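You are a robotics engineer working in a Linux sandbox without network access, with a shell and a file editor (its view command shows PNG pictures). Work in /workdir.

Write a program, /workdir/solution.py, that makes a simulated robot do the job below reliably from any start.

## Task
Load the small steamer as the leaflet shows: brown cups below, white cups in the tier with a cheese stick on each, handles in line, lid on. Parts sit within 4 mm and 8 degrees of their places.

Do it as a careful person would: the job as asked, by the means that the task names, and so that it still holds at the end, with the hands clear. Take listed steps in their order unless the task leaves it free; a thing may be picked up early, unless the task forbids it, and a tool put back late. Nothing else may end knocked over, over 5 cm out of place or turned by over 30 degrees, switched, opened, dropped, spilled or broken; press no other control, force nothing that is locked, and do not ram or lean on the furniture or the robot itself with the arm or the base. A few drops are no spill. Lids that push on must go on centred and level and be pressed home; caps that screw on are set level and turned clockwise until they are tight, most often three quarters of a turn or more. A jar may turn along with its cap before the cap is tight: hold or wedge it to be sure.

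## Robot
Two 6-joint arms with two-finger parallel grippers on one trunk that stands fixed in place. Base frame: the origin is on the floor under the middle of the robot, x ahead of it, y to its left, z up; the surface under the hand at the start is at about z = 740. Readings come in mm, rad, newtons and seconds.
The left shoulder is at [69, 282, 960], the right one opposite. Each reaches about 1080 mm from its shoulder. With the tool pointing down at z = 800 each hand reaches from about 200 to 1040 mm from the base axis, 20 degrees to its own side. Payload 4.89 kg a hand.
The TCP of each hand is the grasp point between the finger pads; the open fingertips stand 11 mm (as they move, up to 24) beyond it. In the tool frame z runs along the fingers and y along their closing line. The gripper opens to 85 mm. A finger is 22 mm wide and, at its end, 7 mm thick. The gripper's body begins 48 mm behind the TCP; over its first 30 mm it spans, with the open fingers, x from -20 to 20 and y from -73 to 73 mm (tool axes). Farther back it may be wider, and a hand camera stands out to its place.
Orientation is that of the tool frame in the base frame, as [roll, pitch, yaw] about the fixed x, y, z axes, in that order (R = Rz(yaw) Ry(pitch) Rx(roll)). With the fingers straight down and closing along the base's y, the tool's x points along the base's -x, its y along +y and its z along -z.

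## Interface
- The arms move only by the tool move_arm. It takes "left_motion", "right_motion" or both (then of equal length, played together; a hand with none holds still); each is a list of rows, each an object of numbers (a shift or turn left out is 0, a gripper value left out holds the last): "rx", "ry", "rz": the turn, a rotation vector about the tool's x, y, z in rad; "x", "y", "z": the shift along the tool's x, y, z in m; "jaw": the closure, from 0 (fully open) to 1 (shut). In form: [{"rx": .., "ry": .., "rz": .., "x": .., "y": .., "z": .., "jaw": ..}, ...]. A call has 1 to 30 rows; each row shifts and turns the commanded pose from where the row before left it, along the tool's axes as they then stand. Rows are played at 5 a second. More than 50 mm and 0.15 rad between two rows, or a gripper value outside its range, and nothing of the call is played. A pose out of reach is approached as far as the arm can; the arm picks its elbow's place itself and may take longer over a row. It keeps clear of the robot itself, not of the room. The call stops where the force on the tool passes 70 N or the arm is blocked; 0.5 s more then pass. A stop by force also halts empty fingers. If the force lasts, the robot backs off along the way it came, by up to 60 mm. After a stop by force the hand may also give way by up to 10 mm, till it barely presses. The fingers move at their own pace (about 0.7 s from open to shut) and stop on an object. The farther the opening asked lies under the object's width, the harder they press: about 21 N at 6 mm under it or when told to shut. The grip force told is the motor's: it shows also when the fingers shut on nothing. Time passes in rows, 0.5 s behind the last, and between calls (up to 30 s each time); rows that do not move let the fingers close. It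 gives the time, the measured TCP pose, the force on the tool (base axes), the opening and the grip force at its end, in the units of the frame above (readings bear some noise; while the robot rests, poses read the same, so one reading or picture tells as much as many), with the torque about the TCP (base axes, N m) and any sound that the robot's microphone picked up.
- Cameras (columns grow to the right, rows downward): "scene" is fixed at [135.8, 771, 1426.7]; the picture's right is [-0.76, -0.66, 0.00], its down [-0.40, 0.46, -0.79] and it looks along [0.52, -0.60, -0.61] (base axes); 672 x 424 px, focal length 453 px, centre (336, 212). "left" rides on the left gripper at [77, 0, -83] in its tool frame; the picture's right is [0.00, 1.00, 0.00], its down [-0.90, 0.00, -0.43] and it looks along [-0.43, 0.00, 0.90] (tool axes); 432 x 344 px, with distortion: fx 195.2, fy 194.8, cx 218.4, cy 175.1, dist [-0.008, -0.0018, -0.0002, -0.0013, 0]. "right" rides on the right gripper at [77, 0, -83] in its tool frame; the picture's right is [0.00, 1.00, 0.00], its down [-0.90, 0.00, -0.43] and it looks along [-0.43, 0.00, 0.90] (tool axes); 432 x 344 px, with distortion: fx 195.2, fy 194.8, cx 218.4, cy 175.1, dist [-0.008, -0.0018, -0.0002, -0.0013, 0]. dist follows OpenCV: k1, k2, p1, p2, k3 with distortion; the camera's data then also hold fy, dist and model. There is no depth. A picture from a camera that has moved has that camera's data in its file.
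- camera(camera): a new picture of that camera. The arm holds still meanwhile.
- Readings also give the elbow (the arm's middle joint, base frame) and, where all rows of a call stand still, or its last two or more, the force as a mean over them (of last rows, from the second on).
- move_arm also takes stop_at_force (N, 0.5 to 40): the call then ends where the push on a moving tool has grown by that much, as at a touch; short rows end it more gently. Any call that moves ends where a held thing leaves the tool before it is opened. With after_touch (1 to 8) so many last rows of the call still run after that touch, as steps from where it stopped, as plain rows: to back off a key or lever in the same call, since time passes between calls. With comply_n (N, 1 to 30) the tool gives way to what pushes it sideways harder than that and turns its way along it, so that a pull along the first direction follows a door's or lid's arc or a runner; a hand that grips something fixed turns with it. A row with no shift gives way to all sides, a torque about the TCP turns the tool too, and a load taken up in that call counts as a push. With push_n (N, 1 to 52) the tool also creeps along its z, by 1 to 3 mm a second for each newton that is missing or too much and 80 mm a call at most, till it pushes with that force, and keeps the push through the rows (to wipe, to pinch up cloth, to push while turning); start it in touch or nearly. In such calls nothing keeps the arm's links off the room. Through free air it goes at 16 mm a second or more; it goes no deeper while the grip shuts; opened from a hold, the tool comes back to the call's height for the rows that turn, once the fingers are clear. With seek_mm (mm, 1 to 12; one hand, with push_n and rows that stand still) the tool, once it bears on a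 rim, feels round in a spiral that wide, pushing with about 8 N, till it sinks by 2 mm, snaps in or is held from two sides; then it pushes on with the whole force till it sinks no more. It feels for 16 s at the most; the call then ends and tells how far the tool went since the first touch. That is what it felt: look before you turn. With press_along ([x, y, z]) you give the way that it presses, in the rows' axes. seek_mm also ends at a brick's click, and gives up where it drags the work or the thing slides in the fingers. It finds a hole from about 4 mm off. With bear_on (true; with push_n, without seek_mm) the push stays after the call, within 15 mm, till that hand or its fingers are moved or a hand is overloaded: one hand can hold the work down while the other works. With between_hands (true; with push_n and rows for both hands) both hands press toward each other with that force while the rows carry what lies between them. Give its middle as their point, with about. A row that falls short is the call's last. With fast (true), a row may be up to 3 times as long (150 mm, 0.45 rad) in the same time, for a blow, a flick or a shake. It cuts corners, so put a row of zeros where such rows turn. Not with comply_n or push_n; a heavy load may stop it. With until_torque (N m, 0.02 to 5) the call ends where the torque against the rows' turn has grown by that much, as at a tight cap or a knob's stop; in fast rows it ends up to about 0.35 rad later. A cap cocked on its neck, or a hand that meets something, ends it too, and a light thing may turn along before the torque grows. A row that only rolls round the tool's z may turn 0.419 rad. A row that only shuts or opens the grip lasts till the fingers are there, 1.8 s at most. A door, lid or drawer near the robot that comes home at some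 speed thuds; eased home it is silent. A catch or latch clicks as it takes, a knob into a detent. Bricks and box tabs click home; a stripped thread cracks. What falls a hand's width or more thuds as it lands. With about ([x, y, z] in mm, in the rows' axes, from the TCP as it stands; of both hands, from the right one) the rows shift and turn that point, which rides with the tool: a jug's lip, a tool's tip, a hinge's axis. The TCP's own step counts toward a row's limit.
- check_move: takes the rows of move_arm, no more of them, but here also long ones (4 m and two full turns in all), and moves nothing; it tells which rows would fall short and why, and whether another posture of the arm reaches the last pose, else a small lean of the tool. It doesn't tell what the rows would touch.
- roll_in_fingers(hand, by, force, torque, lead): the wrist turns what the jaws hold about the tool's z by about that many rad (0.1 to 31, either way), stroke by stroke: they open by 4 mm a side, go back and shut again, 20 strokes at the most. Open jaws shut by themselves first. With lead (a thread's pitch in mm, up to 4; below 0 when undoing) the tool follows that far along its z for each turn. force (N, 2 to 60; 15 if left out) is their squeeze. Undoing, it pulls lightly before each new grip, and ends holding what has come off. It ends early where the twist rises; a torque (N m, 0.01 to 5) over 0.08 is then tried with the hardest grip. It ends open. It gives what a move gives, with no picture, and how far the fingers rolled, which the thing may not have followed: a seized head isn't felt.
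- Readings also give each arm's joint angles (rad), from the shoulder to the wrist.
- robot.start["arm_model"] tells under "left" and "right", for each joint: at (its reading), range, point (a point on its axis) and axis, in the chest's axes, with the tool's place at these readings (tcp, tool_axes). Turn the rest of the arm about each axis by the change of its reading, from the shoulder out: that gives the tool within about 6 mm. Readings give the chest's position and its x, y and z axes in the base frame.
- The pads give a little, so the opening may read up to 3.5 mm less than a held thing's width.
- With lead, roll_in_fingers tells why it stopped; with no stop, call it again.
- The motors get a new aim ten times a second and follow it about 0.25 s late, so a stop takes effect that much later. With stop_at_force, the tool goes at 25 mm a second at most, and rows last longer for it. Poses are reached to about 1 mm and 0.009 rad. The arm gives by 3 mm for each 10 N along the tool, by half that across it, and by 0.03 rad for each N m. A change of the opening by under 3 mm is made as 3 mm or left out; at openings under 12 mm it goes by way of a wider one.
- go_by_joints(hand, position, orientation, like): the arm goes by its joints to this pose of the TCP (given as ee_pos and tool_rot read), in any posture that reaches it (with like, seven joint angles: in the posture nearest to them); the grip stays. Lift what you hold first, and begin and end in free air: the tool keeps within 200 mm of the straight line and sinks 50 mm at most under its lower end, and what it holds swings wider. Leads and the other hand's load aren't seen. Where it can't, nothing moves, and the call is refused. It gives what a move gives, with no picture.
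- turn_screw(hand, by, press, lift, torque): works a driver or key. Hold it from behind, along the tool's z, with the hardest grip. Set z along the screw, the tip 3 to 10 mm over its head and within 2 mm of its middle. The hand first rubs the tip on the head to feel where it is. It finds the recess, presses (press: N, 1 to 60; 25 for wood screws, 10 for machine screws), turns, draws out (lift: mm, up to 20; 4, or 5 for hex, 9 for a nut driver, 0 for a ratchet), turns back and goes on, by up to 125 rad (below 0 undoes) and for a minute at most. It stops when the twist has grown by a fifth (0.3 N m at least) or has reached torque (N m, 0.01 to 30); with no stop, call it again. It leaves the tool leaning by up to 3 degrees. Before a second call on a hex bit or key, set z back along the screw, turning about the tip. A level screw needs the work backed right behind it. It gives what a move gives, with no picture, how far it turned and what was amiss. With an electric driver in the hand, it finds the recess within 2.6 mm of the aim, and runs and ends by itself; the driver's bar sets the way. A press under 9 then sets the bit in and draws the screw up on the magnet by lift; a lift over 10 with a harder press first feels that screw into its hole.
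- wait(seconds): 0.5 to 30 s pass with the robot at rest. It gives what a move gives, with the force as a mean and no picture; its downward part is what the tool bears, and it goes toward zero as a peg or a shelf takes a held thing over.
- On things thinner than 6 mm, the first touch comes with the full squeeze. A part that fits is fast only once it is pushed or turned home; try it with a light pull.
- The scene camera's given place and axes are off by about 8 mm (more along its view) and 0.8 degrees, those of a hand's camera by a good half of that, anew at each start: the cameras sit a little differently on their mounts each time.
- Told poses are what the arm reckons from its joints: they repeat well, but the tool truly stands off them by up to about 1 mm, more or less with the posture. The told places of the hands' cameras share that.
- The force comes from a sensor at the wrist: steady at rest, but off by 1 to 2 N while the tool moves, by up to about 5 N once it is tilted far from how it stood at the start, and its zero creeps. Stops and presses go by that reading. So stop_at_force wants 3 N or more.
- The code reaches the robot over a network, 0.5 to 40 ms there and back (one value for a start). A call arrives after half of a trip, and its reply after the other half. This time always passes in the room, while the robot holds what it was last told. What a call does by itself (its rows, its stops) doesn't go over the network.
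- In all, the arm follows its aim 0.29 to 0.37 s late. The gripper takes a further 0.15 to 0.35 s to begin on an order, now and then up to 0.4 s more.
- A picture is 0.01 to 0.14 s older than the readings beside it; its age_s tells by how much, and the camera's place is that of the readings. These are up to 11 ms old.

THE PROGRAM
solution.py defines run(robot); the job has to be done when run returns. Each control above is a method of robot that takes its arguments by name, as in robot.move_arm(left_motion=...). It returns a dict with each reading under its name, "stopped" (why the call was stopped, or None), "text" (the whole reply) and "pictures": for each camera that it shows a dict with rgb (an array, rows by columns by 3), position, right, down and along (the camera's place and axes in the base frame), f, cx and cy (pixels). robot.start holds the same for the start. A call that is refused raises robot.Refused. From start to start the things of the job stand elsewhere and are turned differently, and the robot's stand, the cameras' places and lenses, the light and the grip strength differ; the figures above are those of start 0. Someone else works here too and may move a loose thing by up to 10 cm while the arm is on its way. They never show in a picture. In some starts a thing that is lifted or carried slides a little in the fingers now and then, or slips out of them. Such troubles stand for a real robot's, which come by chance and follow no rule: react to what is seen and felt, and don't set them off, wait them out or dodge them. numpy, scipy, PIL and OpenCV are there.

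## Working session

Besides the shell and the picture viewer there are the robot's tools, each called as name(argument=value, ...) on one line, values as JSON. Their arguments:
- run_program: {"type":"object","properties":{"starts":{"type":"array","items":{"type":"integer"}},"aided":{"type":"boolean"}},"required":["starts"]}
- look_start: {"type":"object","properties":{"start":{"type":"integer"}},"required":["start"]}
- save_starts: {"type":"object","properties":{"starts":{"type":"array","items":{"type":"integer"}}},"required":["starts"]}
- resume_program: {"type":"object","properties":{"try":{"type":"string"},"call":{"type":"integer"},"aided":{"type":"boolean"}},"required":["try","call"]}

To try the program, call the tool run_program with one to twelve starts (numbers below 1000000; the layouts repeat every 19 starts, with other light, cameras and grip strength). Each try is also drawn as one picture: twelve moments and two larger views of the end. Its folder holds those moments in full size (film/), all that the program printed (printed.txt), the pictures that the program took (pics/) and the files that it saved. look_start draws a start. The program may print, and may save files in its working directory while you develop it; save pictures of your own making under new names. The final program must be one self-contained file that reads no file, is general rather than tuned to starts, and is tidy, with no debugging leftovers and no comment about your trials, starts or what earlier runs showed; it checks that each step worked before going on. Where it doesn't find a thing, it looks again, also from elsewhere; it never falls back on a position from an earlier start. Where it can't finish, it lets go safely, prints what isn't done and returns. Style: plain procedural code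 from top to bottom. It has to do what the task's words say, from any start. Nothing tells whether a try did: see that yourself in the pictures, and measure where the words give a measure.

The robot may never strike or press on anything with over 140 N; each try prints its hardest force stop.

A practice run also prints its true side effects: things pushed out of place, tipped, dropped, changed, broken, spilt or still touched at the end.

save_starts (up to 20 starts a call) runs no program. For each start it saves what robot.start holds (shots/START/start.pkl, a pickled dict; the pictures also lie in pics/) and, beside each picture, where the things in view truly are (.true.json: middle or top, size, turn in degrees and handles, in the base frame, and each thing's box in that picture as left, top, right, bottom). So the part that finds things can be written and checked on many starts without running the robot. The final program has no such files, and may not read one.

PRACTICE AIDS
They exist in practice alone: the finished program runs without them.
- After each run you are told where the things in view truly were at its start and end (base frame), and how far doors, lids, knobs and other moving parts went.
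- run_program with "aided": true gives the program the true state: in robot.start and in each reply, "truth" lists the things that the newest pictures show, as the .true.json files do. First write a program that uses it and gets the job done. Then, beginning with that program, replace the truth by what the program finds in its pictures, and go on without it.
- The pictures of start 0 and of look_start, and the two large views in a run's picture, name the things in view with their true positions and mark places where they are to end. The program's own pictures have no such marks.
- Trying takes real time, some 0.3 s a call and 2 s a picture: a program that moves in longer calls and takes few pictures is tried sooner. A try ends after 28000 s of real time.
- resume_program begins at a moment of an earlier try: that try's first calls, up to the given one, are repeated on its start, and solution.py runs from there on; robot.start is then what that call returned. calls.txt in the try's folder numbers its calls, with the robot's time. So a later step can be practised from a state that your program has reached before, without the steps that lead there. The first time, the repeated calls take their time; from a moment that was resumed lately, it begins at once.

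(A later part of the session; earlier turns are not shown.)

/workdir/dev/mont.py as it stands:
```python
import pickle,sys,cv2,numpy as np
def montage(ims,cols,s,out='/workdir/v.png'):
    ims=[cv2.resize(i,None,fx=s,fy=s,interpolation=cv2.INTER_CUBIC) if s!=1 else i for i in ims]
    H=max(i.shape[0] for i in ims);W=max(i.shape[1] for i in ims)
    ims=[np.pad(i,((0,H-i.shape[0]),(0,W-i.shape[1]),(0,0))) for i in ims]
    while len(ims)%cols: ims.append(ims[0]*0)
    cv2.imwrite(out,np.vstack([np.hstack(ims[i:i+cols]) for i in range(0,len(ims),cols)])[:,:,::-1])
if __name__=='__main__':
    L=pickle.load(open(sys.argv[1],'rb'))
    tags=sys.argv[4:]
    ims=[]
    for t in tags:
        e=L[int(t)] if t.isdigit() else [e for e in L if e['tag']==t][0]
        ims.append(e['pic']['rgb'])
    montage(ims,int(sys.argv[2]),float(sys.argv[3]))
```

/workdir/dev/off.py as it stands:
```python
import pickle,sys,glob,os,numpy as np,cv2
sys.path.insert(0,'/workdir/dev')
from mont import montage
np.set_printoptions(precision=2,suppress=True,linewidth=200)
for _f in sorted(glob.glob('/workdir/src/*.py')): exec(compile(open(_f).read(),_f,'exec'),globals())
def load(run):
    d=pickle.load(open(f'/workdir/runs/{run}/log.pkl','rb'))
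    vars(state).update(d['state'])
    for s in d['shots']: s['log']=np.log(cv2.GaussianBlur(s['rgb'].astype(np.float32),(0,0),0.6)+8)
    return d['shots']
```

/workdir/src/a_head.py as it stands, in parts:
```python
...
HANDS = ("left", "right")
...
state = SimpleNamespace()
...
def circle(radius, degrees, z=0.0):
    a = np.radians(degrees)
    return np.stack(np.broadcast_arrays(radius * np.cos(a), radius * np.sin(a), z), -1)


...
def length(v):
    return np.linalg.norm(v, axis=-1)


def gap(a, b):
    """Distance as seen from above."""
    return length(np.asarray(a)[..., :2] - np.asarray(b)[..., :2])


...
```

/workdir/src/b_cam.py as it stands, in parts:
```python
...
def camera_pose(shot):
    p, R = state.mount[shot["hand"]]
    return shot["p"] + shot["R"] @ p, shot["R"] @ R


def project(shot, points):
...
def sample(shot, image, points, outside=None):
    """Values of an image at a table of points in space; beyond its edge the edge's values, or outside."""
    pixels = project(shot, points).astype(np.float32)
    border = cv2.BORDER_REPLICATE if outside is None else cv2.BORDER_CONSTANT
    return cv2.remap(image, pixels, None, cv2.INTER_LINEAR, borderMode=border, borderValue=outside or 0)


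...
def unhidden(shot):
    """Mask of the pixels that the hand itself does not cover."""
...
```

```bash
cd /workdir && cat t6.py t7.py && python -c "
import json
d=json.load(open('shots/6/pics/000_scene.true.json')) if __import__('os').path.exists('shots/6/pics/000_scene.true.json') else None
print(json.dumps(d)[:5000])
"; ls shots/6 shots/6/pics; ls runs/006_start6 runs/006_start6/pics | head -50
```

```text
exec(open('/workdir/dev/off.py').read())
for run in ('006_start9','006_start6'):
  S=load(run); pot=state.things[0]
  for hand in HANDS:
    told=state.mount[hand]
    sg=[]
    for s in S:
        if s['hand']==hand and 'calib' in s['tag']:
            pl,ag=fit_plate(s,pot,np.array([10,10,10,2,2,5])); sg.append((s,*find_holes(s,pl,2.)))
    print(run,hand,[len(a[1]) for a in sg],[round(float(np.degrees(np.arccos(-a[0]['R'][2,2])))) for a in sg])
    for free in (0,1):
        def mis(c):
            state.mount[hand]=(told[0]+c[:3],told[1]@Rotation.from_rotvec(c[3:6],True).as_matrix())
            m=shifted(pot,np.array([*c[6:9],0,0,c[9]]))
            return np.vstack([project(dict(s,focal=s['focal']*(1+free*c[10]/100),centre=s['centre']+free*c[11:13]),placed(HOLES[n],m['p'],m['R']))-px for s,n,px in sg]).ravel()
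        f=least_squares(mis,np.zeros(13),loss='soft_l1',f_scale=.4); print('  ',free,np.median(abs(mis(f.x))).round(3),f.x,state.mount[hand][0])
    state.mount[hand]=told
ims=[]
for run in ('006_start9','006_start6'):
  S=load(run)
  for s in (S[1],S[3],S[-1]):
    im=s['rgb'].copy(); m=unhidden(s).astype(np.uint8)
    cv2.drawContours(im,cv2.findContours(1-m,cv2.RETR_LIST,cv2.CHAIN_APPROX_NONE)[0],-1,(255,0,0),1); ims.append(im)
montage(ims,3,1.2)
exec(open('/workdir/dev/off.py').read())
import json
def feats(rgb):
    l=np.log(cv2.GaussianBlur(rgb.astype(np.float32),(0,0),0.6)+8)
    return np.dstack([l[...,0]-l[...,1],l[...,1]-l[...,2],l.mean(-1)])
acc={}
for s in range(19):
    d=pickle.load(open(f'shots/{s}/start.pkl','rb'))
    for h in HANDS:
        F=feats(d['pictures'][h]['rgb']); T=json.load(open(f'shots/{s}/pics/000_{h}.true.json'))['things']
        w=[]
        for t in T:
            if 'box' in t and 'steamer' not in t['name']:
                l,tp,r,b=t['box']; w.append(F[max(tp-12,0):b+12,max(l-12,0):r+12].reshape(-1,3))
        w=np.vstack(w); w=w[(w[:,0]>.03)&(w[:,0]<.4)&(w[:,1]>.1)&(w[:,1]<.6)&(w[:,2]>4)]; wood=np.median(w,0)
        acc.setdefault('wood abs',[]).append(wood)
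        for t in T:
            if 'box' in t and 'steamer' not in t['name'] and t['tilt']==0:
                l,tp,r,b=t['box']; x,y=(l+r)//2,(tp+b)//2
                if l<2 or tp<2 or r>429 or y>200: continue
                acc.setdefault(t['name'],[]).append(np.median(F[y-1:y+2,x-1:x+2].reshape(-1,3),0)-wood)
for k,v in acc.items():
    print(k,len(v)); print(np.percentile(np.array(v),[0,3,25,50,75,97,100],axis=0).T)
ims=[]
for run,idx in (('006_start9',(1,3)),('006_start6',(1,3))):
  S=load(run)
  for i in idx:
    F=feats(S[i]['rgb']); ims.append(np.clip(np.dstack([(F[...,0]+.3)*220,(F[...,1])*220,(.45-F[...,1])*500]),0,255).astype(np.uint8))
for e in pickle.load(open('runs/005_start0/log.pkl','rb')):
    if e['tag'] in ('whover','wheld','shover','sheld','sdone'):
        F=feats(e['pic']['rgb']); ims.append(np.clip(np.dstack([(F[...,0]+.3)*220,(F[...,1])*220,(.45-F[...,1])*500]),0,255).astype(np.uint8))
montage(ims,3,1.1)
{"time_s": 0.0, "things": [{"name": "small steamer pot", "centre": [876.0, -22.0, 814.0], "size": [296.0, 221.0, 125.0], "yaw": -90.0, "tilt": 0, "foot_top_z": [752.0, 877.0], "box": [288, 133, 382, 238]}, {"name": "small steamer tier", "centre": [879.0, 293.0, 785.0], "size": [296.0, 221.0, 66.0], "yaw": -68.0, "tilt": 0, "foot_top_z": [752.0, 818.0], "box": [246, 239, 353, 358]}, {"name": "small steamer lid", "centre": [936.0, -316.0, 806.0], "size": [222.0, 222.0, 109.0], "yaw": -86.0, "tilt": 0, "foot_top_z": [752.0, 861.0], "box": [300, 98, 378, 148]}, {"name": "brown batter cup", "centre": [651.0, 223.0, 767.0], "size": [48.0, 48.0, 30.0], "yaw": -90.0, "tilt": 0, "foot_top_z": [752.0, 782.0], "box": [399, 285, 423, 309]}, {"name": "white batter cup", "centre": [712.0, -181.0, 767.0], "size": [48.0, 48.0, 30.0], "yaw": -135.0, "tilt": 0, "foot_top_z":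 [752.0, 782.0], "box": [400, 160, 419, 180]}, {"name": "cheese stick", "centre": [690.0, 147.0, 757.0], "size": [13.0, 24.0, 11.0], "yaw": 65.0, "tilt": 0, "foot_top_z": [752.0, 763.0], "box": [392, 265, 404, 276]}, {"name": "brown batter cup", "centre": [651.0, 303.0, 767.0], "size": [48.0, 48.0, 30.0], "yaw": -90.0, "tilt": 0, "foot_top_z": [752.0, 782.0], "box": [393, 315, 418, 340]}, {"name": "white batter cup", "centre": [581.0, -346.0, 761.0], "size": [48.0, 48.0, 30.0], "yaw": 90.0, "tilt": 81, "foot_top_z": [725.0, 796.0]}, {"name": "cheese stick", "centre": [645.0, 160.0, 757.0], "size": [13.0, 24.0, 11.0], "yaw": -142.0, "tilt": 0, "foot_top_z": [752.0, 763.0], "box": [412, 272, 422, 284]}, {"name": "brown batter cup", "centre": [651.0, 383.0, 767.0], "size": [48.0, 48.0, 30.0], "yaw": -90.0, "tilt": 0, "foot_top_z": [752.0, 782.0], "box": [387, 348, 412, 375]}, {"name": "white batter cup", "centre": [665.0, -430.0, 767.0], "size": [48.0, 48.0, 30.0], "yaw": -86.0, "tilt": 0, "foot_top_z": [752.0, 782.0], "box": [430, 108, 439, 125]}, {"name": "cheese stick", "centre": [732.0, -25.0, 757.0], "size": [13.0, 24.0, 11.0], "yaw": 97.0, "tilt": 0, "foot_top_z": [752.0, 763.0], "box": [387, 210, 397, 218]}, {"name": "brown batter cup", "centre": [729.0, 223.0, 767.0], "size": [48.0, 48.0, 30.0], "yaw": -90.0, "tilt": 0, "foot_top_z": [752.0, 782.0], "box": [364, 278, 387, 302]}, {"name": "white batter cup", "centre": [612.0, -142.0, 767.0], "size": [48.0, 48.0, 30.0], "yaw": 132.0, "tilt": 0, "foot_top_z": [752.0, 782.0]}, {"name": "cheese stick", "centre": [788.0, -324.0, 757.0], "size": [13.0, 24.0, 11.0], "yaw": 108.0, "tilt": 0, "foot_top_z": [752.0, 763.0], "box": [385, 133, 395, 139]}, {"name": "brown batter cup", "centre": [729.0, 303.0, 767.0], "size": [48.0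, 48.0, 30.0], "yaw": -90.0, "tilt": 0, "foot_top_z": [752.0, 782.0], "box": [356, 308, 380, 333]}]}
shots/6:
pics
start.pkl

shots/6/pics:
000_left.json
000_left.png
000_left.true.json
000_right.json
000_right.png
000_right.true.json
000_scene.json
000_scene.png
000_scene.true.json
runs/006_start6:
calls.txt
film
film.png
log.pkl
pics
printed.txt
solution.py

runs/006_start6/pics:
000_left.json
000_left.png
000_right.json
000_right.png
000_scene.json
000_scene.png
003_left.json
003_left.png
006_left.json
006_left.png
010_right.json
010_right.png
012_right.json
012_right.png
015_right.json
015_right.png
018_right.json
018_right.png
020_right.json
020_right.png
023_right.json
023_right.png
025_right.json
025_right.png
029_right.json
029_right.png
034_left.json
034_left.png
037_left.json
037_left.png
039_left.json
039_left.png
042_left.json
042_left.png
044_left.json
044_left.png
047_left.json
047_left.png
```

View /workdir/start0/pics/000_scene.png

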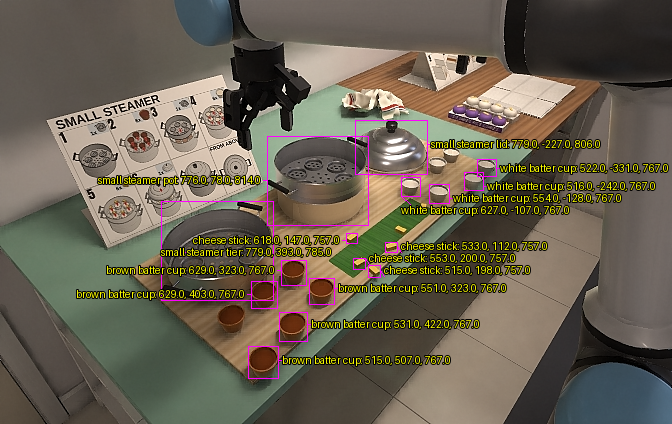

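```bash
cd /workdir && cat > t8.py <<'E'
exec(open('/workdir/dev/off.py').read())
ims=[]
for run in ('006_start9','006_start6'):
  S=load(run)
  for s in S[:4]: ims.append(s['rgb'])
montage(ims,4,1.1)
import json
for s in range(19):
    T=json.load(open(f'shots/{s}/pics/000_scene.true.json'))['things']
    for h in HANDS:
        for t in json.load(open(f'shots/{s}/pics/000_{h}.true.json'))['things']:
            if not any(t['centre']==u['centre'] for u in T): T.append(t)
    pot=[t for t in T if 'pot' in t['name']][0]['centre']
    P=np.array([t['centre'] for t in T if 'steamer' not in t['name']])
    print(s,pot[:2],[ (t['name'][14:],t['centre'][0]-pot[0],t['centre'][1]-pot[1],t['yaw']) for t in T if 'steamer' in t['name']],len(P),(P.min(0)-pot)[:2],(P.max(0)-pot)[:2])
E
python t8.py
```

```text
0 [776.0, 78.0] [('pot', 0.0, 0.0, -90.0), ('tier', 3.0, 315.0, -68.0), ('lid', 3.0, -305.0, -90.0)] 13 [-261. -409.] [-147.  429.]
1 [876.0, 78.0] [('pot', 0.0, 0.0, -90.0), ('tier', 3.0, 315.0, -68.0), ('lid', 3.0, -305.0, -90.0)] 13 [-258. -405.] [-142.  405.]
2 [873.0, -62.0] [('pot', 0.0, 0.0, -91.0), ('tier', 6.0, 314.0, -69.0), ('lid', 0.0, -306.0, -91.0)] 13 [-257. -415.] [-144.  407.]
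3 [865.0, -72.0] [('pot', 0.0, 0.0, 177.0), ('tier', -86.0, 365.0, -68.0), ('lid', -86.0, -255.0, -90.0)] 13 [-350. -374.] [-236.  455.]
4 [871.0, 78.0] [('pot', 0.0, 0.0, -91.0), ('tier', 9.0, 315.0, -69.0), ('lid', 81.0, -281.0, -179.0)] 13 [-249. -411.] [-141.  410.]
5 [747.0, -11.0] [('pot', 0.0, 0.0, -180.0), ('tier', 32.0, 304.0, -68.0), ('lid', 92.0, -274.0, 171.0)] 13 [-263. -410.] [-98. 390.]
6 [876.0, -22.0] [('pot', 0.0, 0.0, -90.0), ('tier', 3.0, 315.0, -68.0), ('lid', 60.0, -294.0, -86.0)] 13 [-295. -408.] [-88. 405.]
7 [826.0, 78.0] [('pot', 0.0, 0.0, -90.0), ('tier', 3.0, 315.0, -68.0), ('lid', 3.0, -305.0, -90.0)] 13 [-259. -426.] [-147.  405.]
8 [776.0, 78.0] [('pot', 0.0, 0.0, -90.0), ('tier', 3.0, 315.0, -68.0), ('lid', 0.0, -326.0, -178.0)] 13 [-261. -325.] [-147.  405.]
9 [926.0, 78.0] [('pot', 0.0, 0.0, -90.0), ('tier', 3.0, 315.0, -68.0), ('lid', 3.0, -305.0, -90.0)] 13 [-243. -421.] [-146.  405.]
10 [926.0, 78.0] [('pot', 0.0, 0.0, -90.0), ('tier', 3.0, 315.0, -68.0), ('lid', 3.0, -305.0, -90.0)] 13 [-259. -429.] [-145.  405.]
11 [826.0, -22.0] [('pot', 0.0, 0.0, -90.0), ('tier', 3.0, 315.0, -68.0), ('lid', 3.0, -305.0, -90.0)] 13 [-260. -428.] [-147.  425.]
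12 [822.0, -64.0] [('pot', 0.0, 0.0, -89.0), ('tier', -1.0, 315.0, -67.0), ('lid', 64.0, -285.0, -7.0)] 13 [-256. -412.] [-144.  402.]
13 [869.0, 80.0] [('pot', 0.0, 0.0, -90.0), ('tier', 3.0, 315.0, -68.0), ('lid', 4.0, -305.0, -90.0)] 13 [-246. -405.] [-146.  408.]
14 [823.0, 56.0] [('pot', 0.0, 0.0, -88.0), ('tier', -6.0, 315.0, -66.0), ('lid', 12.0, -304.0, -88.0)] 13 [-240. -349.] [-140.  399.]
15 [876.0, 128.0] [('pot', 0.0, 0.0, -90.0), ('tier', 3.0, 315.0, -68.0), ('lid', 3.0, -305.0, -90.0)] 13 [-263. -405.] [-147.  429.]
16 [876.0, 28.0] [('pot', 0.0, 0.0, -90.0), ('tier', 3.0, 315.0, -68.0), ('lid', 3.0, -305.0, -90.0)] 13 [-261. -405.] [-144.  414.]
17 [876.0, -72.0] [('pot', 0.0, 0.0, -90.0), ('tier', 3.0, 315.0, -68.0), ('lid', 94.0, -280.0, 95.0)] 13 [-260. -405.] [-147.  424.]
18 [876.0, 78.0] [('pot', 0.0, 0.0, -90.0), ('tier', 3.0, 315.0, -68.0), ('lid', 3.0, -305.0, -90.0)] 13 [-263. -271.] [-147.  413.]
```

View /workdir/v.png

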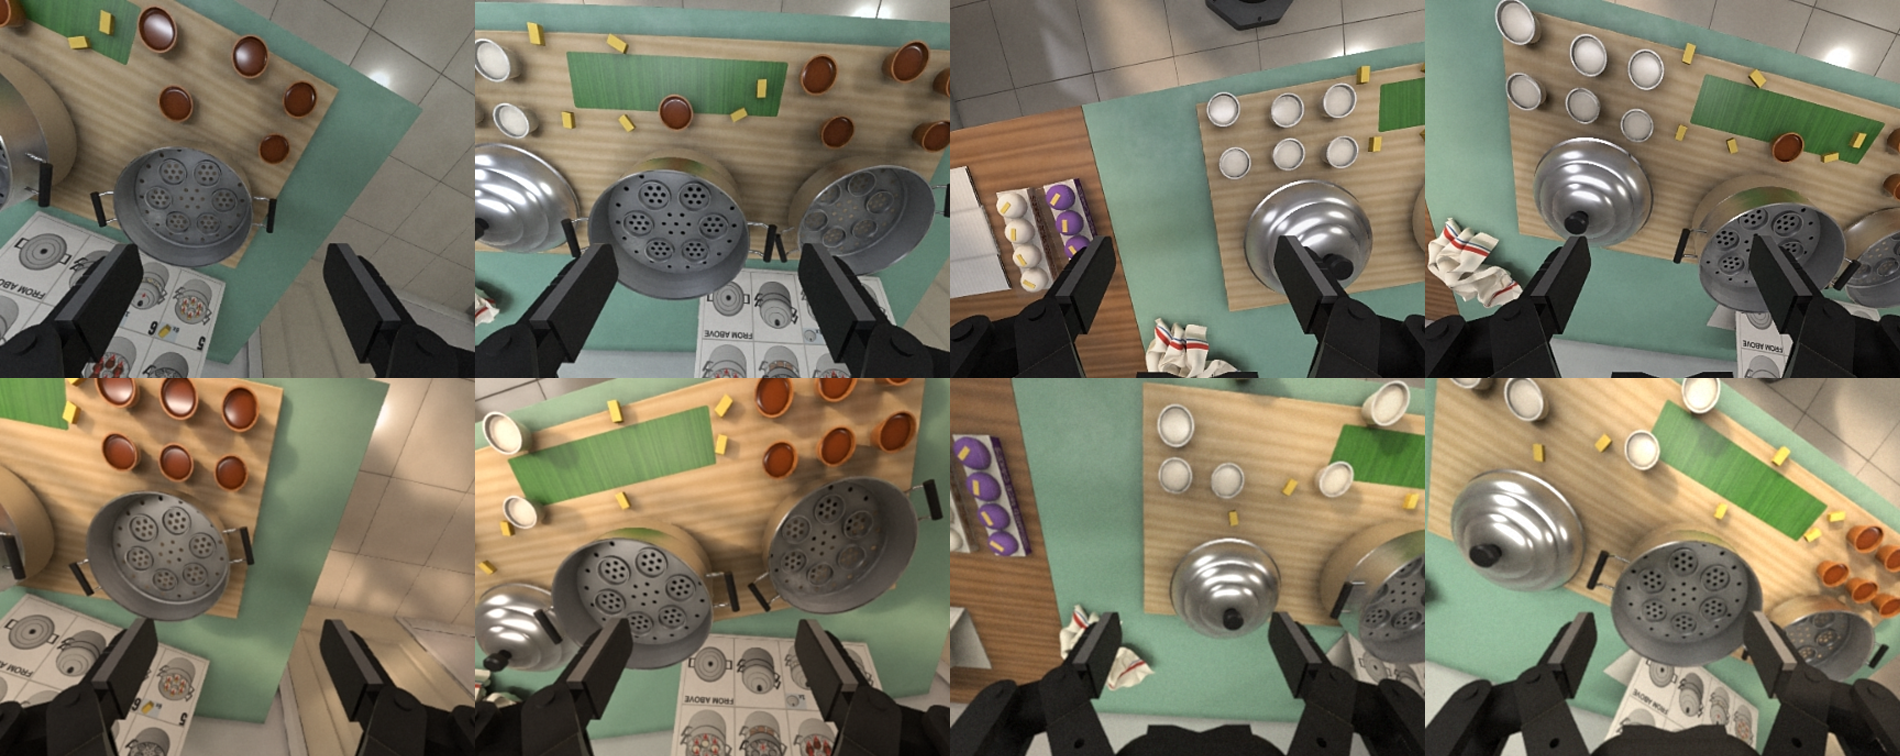

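```bash
cd /workdir && cat > t8.py <<'E'
exec(open('/workdir/dev/off.py').read())
ims=[]
for run in ('006_start9','006_start6'):
  S=load(run)
  pot=state.things[0]['p']; print(pot)
  xs=np.arange(-400,250,1.);ys=np.arange(-650,650,1.)
  G=np.stack(np.broadcast_arrays(pot[0]-xs[::1,None]*-1,pot[1]+ys[None,:],752.),-1)
  acc=np.zeros(G.shape,np.float32);best=np.zeros(G.shape[:2])
  for s in S[:4]:
    im=sample(s,s['rgb'],G); m=sample(s,unhidden(s),G,0)
    e,_=camera_pose(s); w=m/(1+gap(G,e))
    acc[w>best]=im[w>best]; best=np.maximum(best,w)
  acc=acc.astype(np.uint8).copy()
  for x in range(-400,250,100): cv2.line(acc,(0,x+400),(1300,x+400),(255,0,0),1); cv2.putText(acc,str(x),(0,x+412),0,.4,(255,0,0))
  for y in range(-600,650,100): cv2.line(acc,(y+650,0),(y+650,650),(255,0,0),1); cv2.putText(acc,str(y),(y+652,640),0,.4,(255,0,0))
  ims.append(acc)
montage(ims,1,1)
E
python t8.py
```

```text
[926.72  77.58 821.07]
[876.15 -21.6  822.21]
```

View /workdir/v.png

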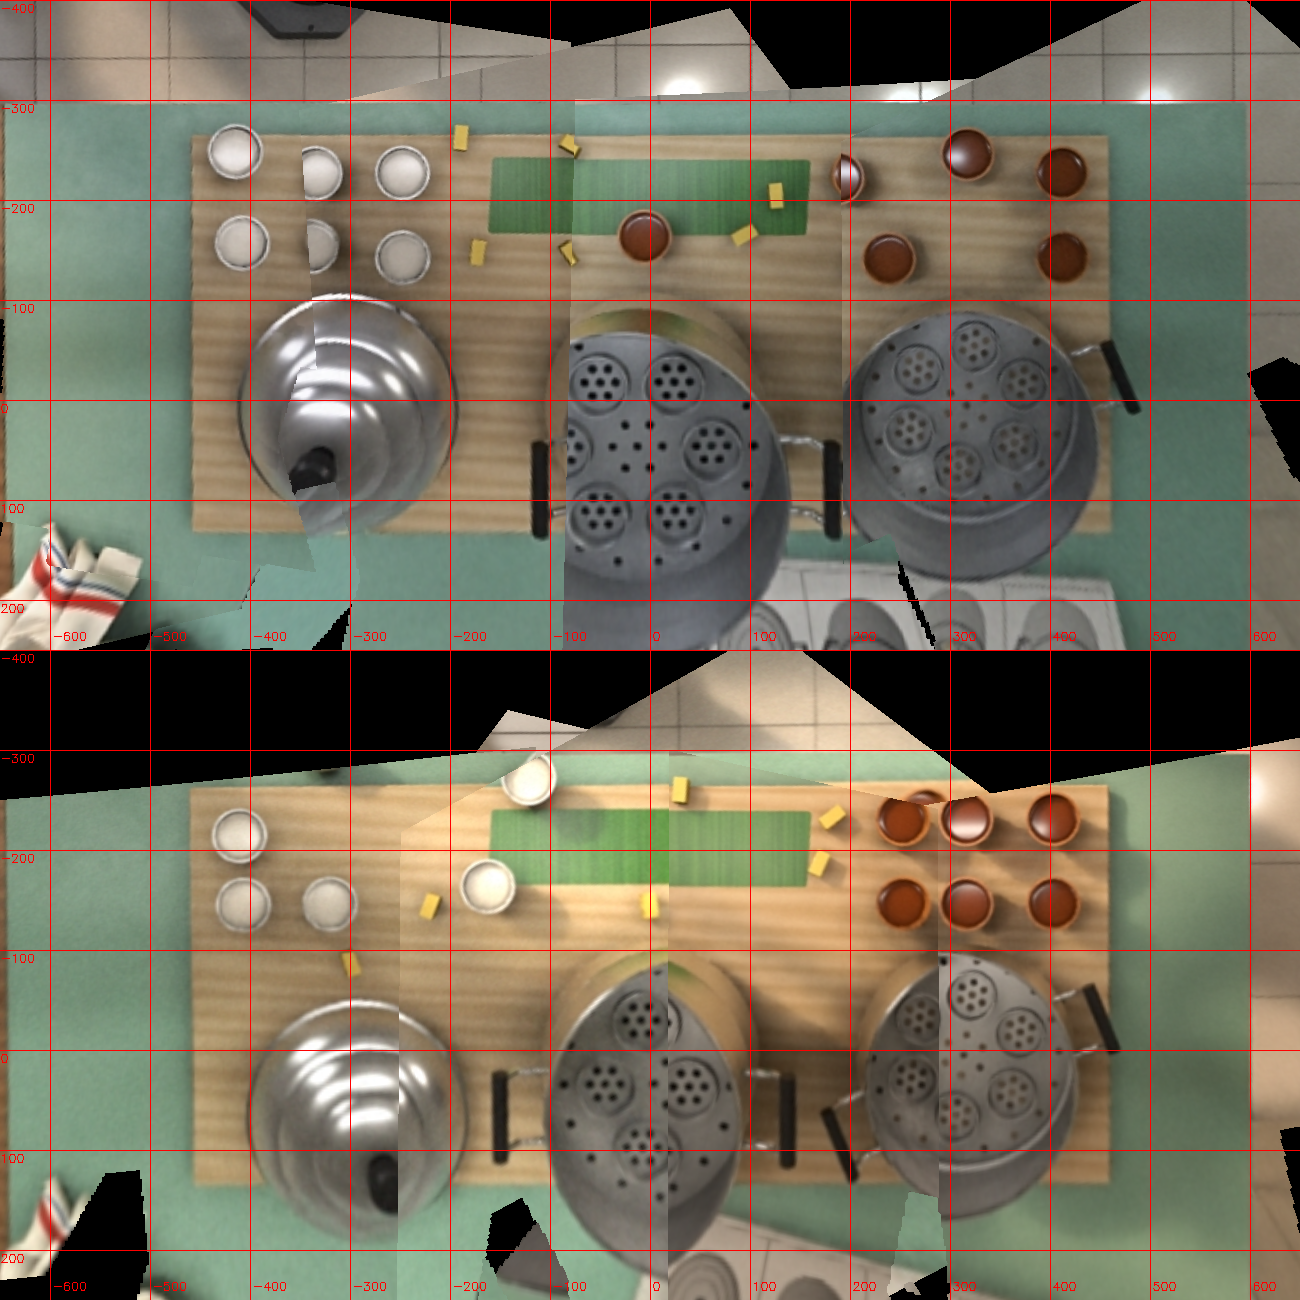

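```bash
cd /workdir && cat > t8.py <<'E'
exec(open('/workdir/dev/off.py').read())
L=pickle.load(open('runs/005_start0/log.pkl','rb'))
print(L[0].keys(), L[0]['pic'].keys())
ims=[[e for e in L if e['tag']==t][0]['pic']['rgb'][30:330,60:380] for t in 'cuphover cupheld cuplow cupdone whover wheld wover wdone shover sheld slow sdone lhover lheld lover tierover'.split()]
montage(ims,4,1.5)
E
python t8.py
```

```text
dict_keys(['stopped', 'text', 'time_s', 'left_ee_pos', 'left_tool_rot', 'left_ft_force', 'left_moment', 'left_opening', 'left_grip_force', 'left_joint angles', 'left_elbow', 'right_ee_pos', 'right_tool_rot', 'right_ft_force', 'right_moment', 'right_opening', 'right_grip_force', 'right_joint angles', 'right_elbow', "left joints allow a turn about the tool's z of", 'chest position', 'chest axes', 'truth', 'taken', 'pic', 'cam', 'tag']) dict_keys(['position', 'right', 'down', 'along', 'f', 'cx', 'cy', 'fy', 'dist', 'model', 'age_s', 'rgb'])
```

View /workdir/v.png

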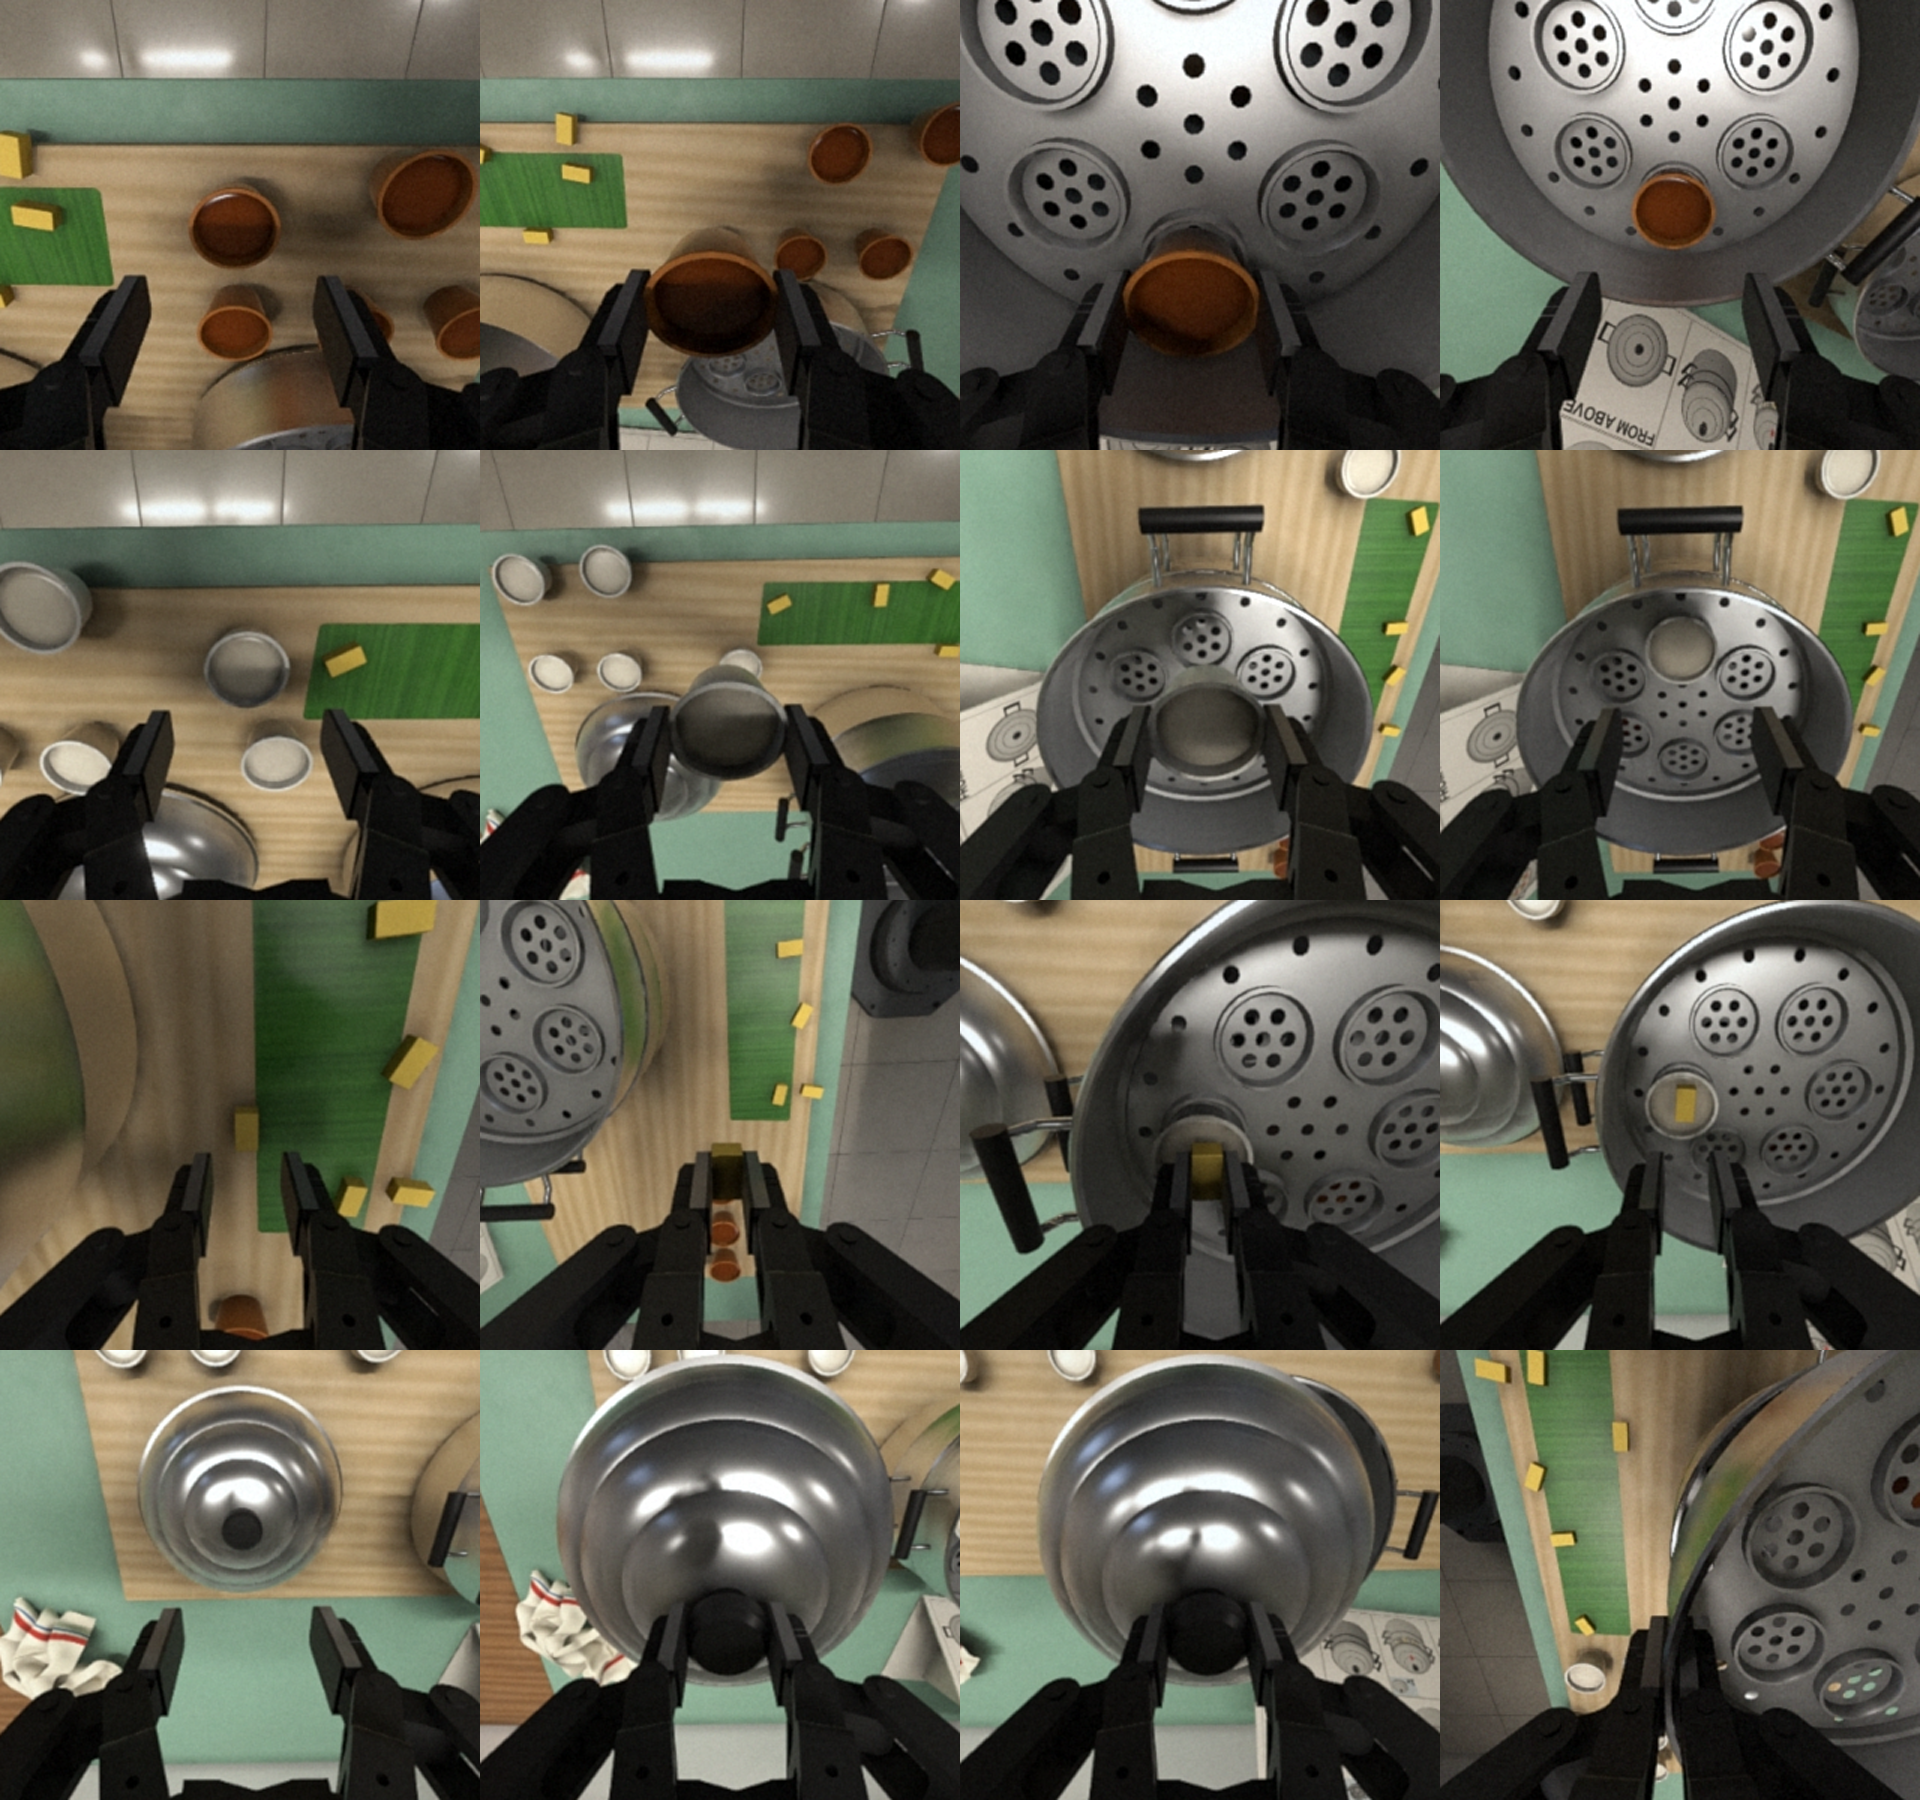

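```bash
cd /workdir && cat > t8.py <<'E'
exec(open('/workdir/dev/off.py').read())
# lid profile: radial edge strength in (r,z) over many views
for run,c in (('006_start9',(929,-227)),('006_start6',(936,-316))):
  S=load(run)
  rs=np.arange(5,120,.5);zs=np.arange(0,115,.5);A=np.arange(0,360,4.)
  acc=np.zeros((len(zs),len(rs)));n=np.zeros_like(acc)
  for s in S:
    if s['hand']!='right': continue
    m=unhidden(s)
    for i,z in enumerate(zs):
        P=circle(rs[:,None],A[None,:],752+z)+[*c,0]; T=circle(1,A+90)
        px=project(s,P);al=project(s,P+T)-px;ac=al[...,::-1]*[1,-1]/length(al)[...,None]*.7
        g=lambda im,q:cv2.remap(im,q.astype(np.float32),None,1)
        d=np.tanh(length(g(s['log'],px+ac)-g(s['log'],px-ac))/.4);w=g(m,px)>.99
        acc[i]+=(d*w).sum(1);n[i]+=w.sum(1)
  globals()['im'+run[-1]]=np.repeat(np.clip((acc/np.maximum(n,1)-.2)*500,0,255).astype(np.uint8)[::-1,:,None],3,2)
  from scipy.ndimage import maximum_filter
  a=acc/np.maximum(n,1)
  print([(float(rs[j]),float(zs[i]),round(float(a[i,j]),2)) for i,j in np.argwhere((a==maximum_filter(a,9))&(a>.42))])
montage([im9,im6],2,3)
E
python t8.py
```

```text
[(112.5, 12.5, 0.62), (107.5, 14.0, 0.59), (80.5, 51.5, 0.49), (5.5, 62.5, 0.52), (53.0, 69.5, 0.47), (5.0, 72.0, 0.62), (11.5, 82.5, 0.75), (15.5, 89.5, 0.74), (17.0, 97.0, 0.71), (17.0, 107.0, 0.76), (14.5, 111.0, 0.78)]
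[(110.0, 9.0, 0.44), (5.0, 26.5, 0.45), (5.0, 73.0, 0.67), (7.0, 77.5, 0.65), (5.0, 91.0, 0.42), (12.5, 91.5, 0.47), (21.0, 99.0, 0.61), (13.0, 109.0, 0.67)]
```

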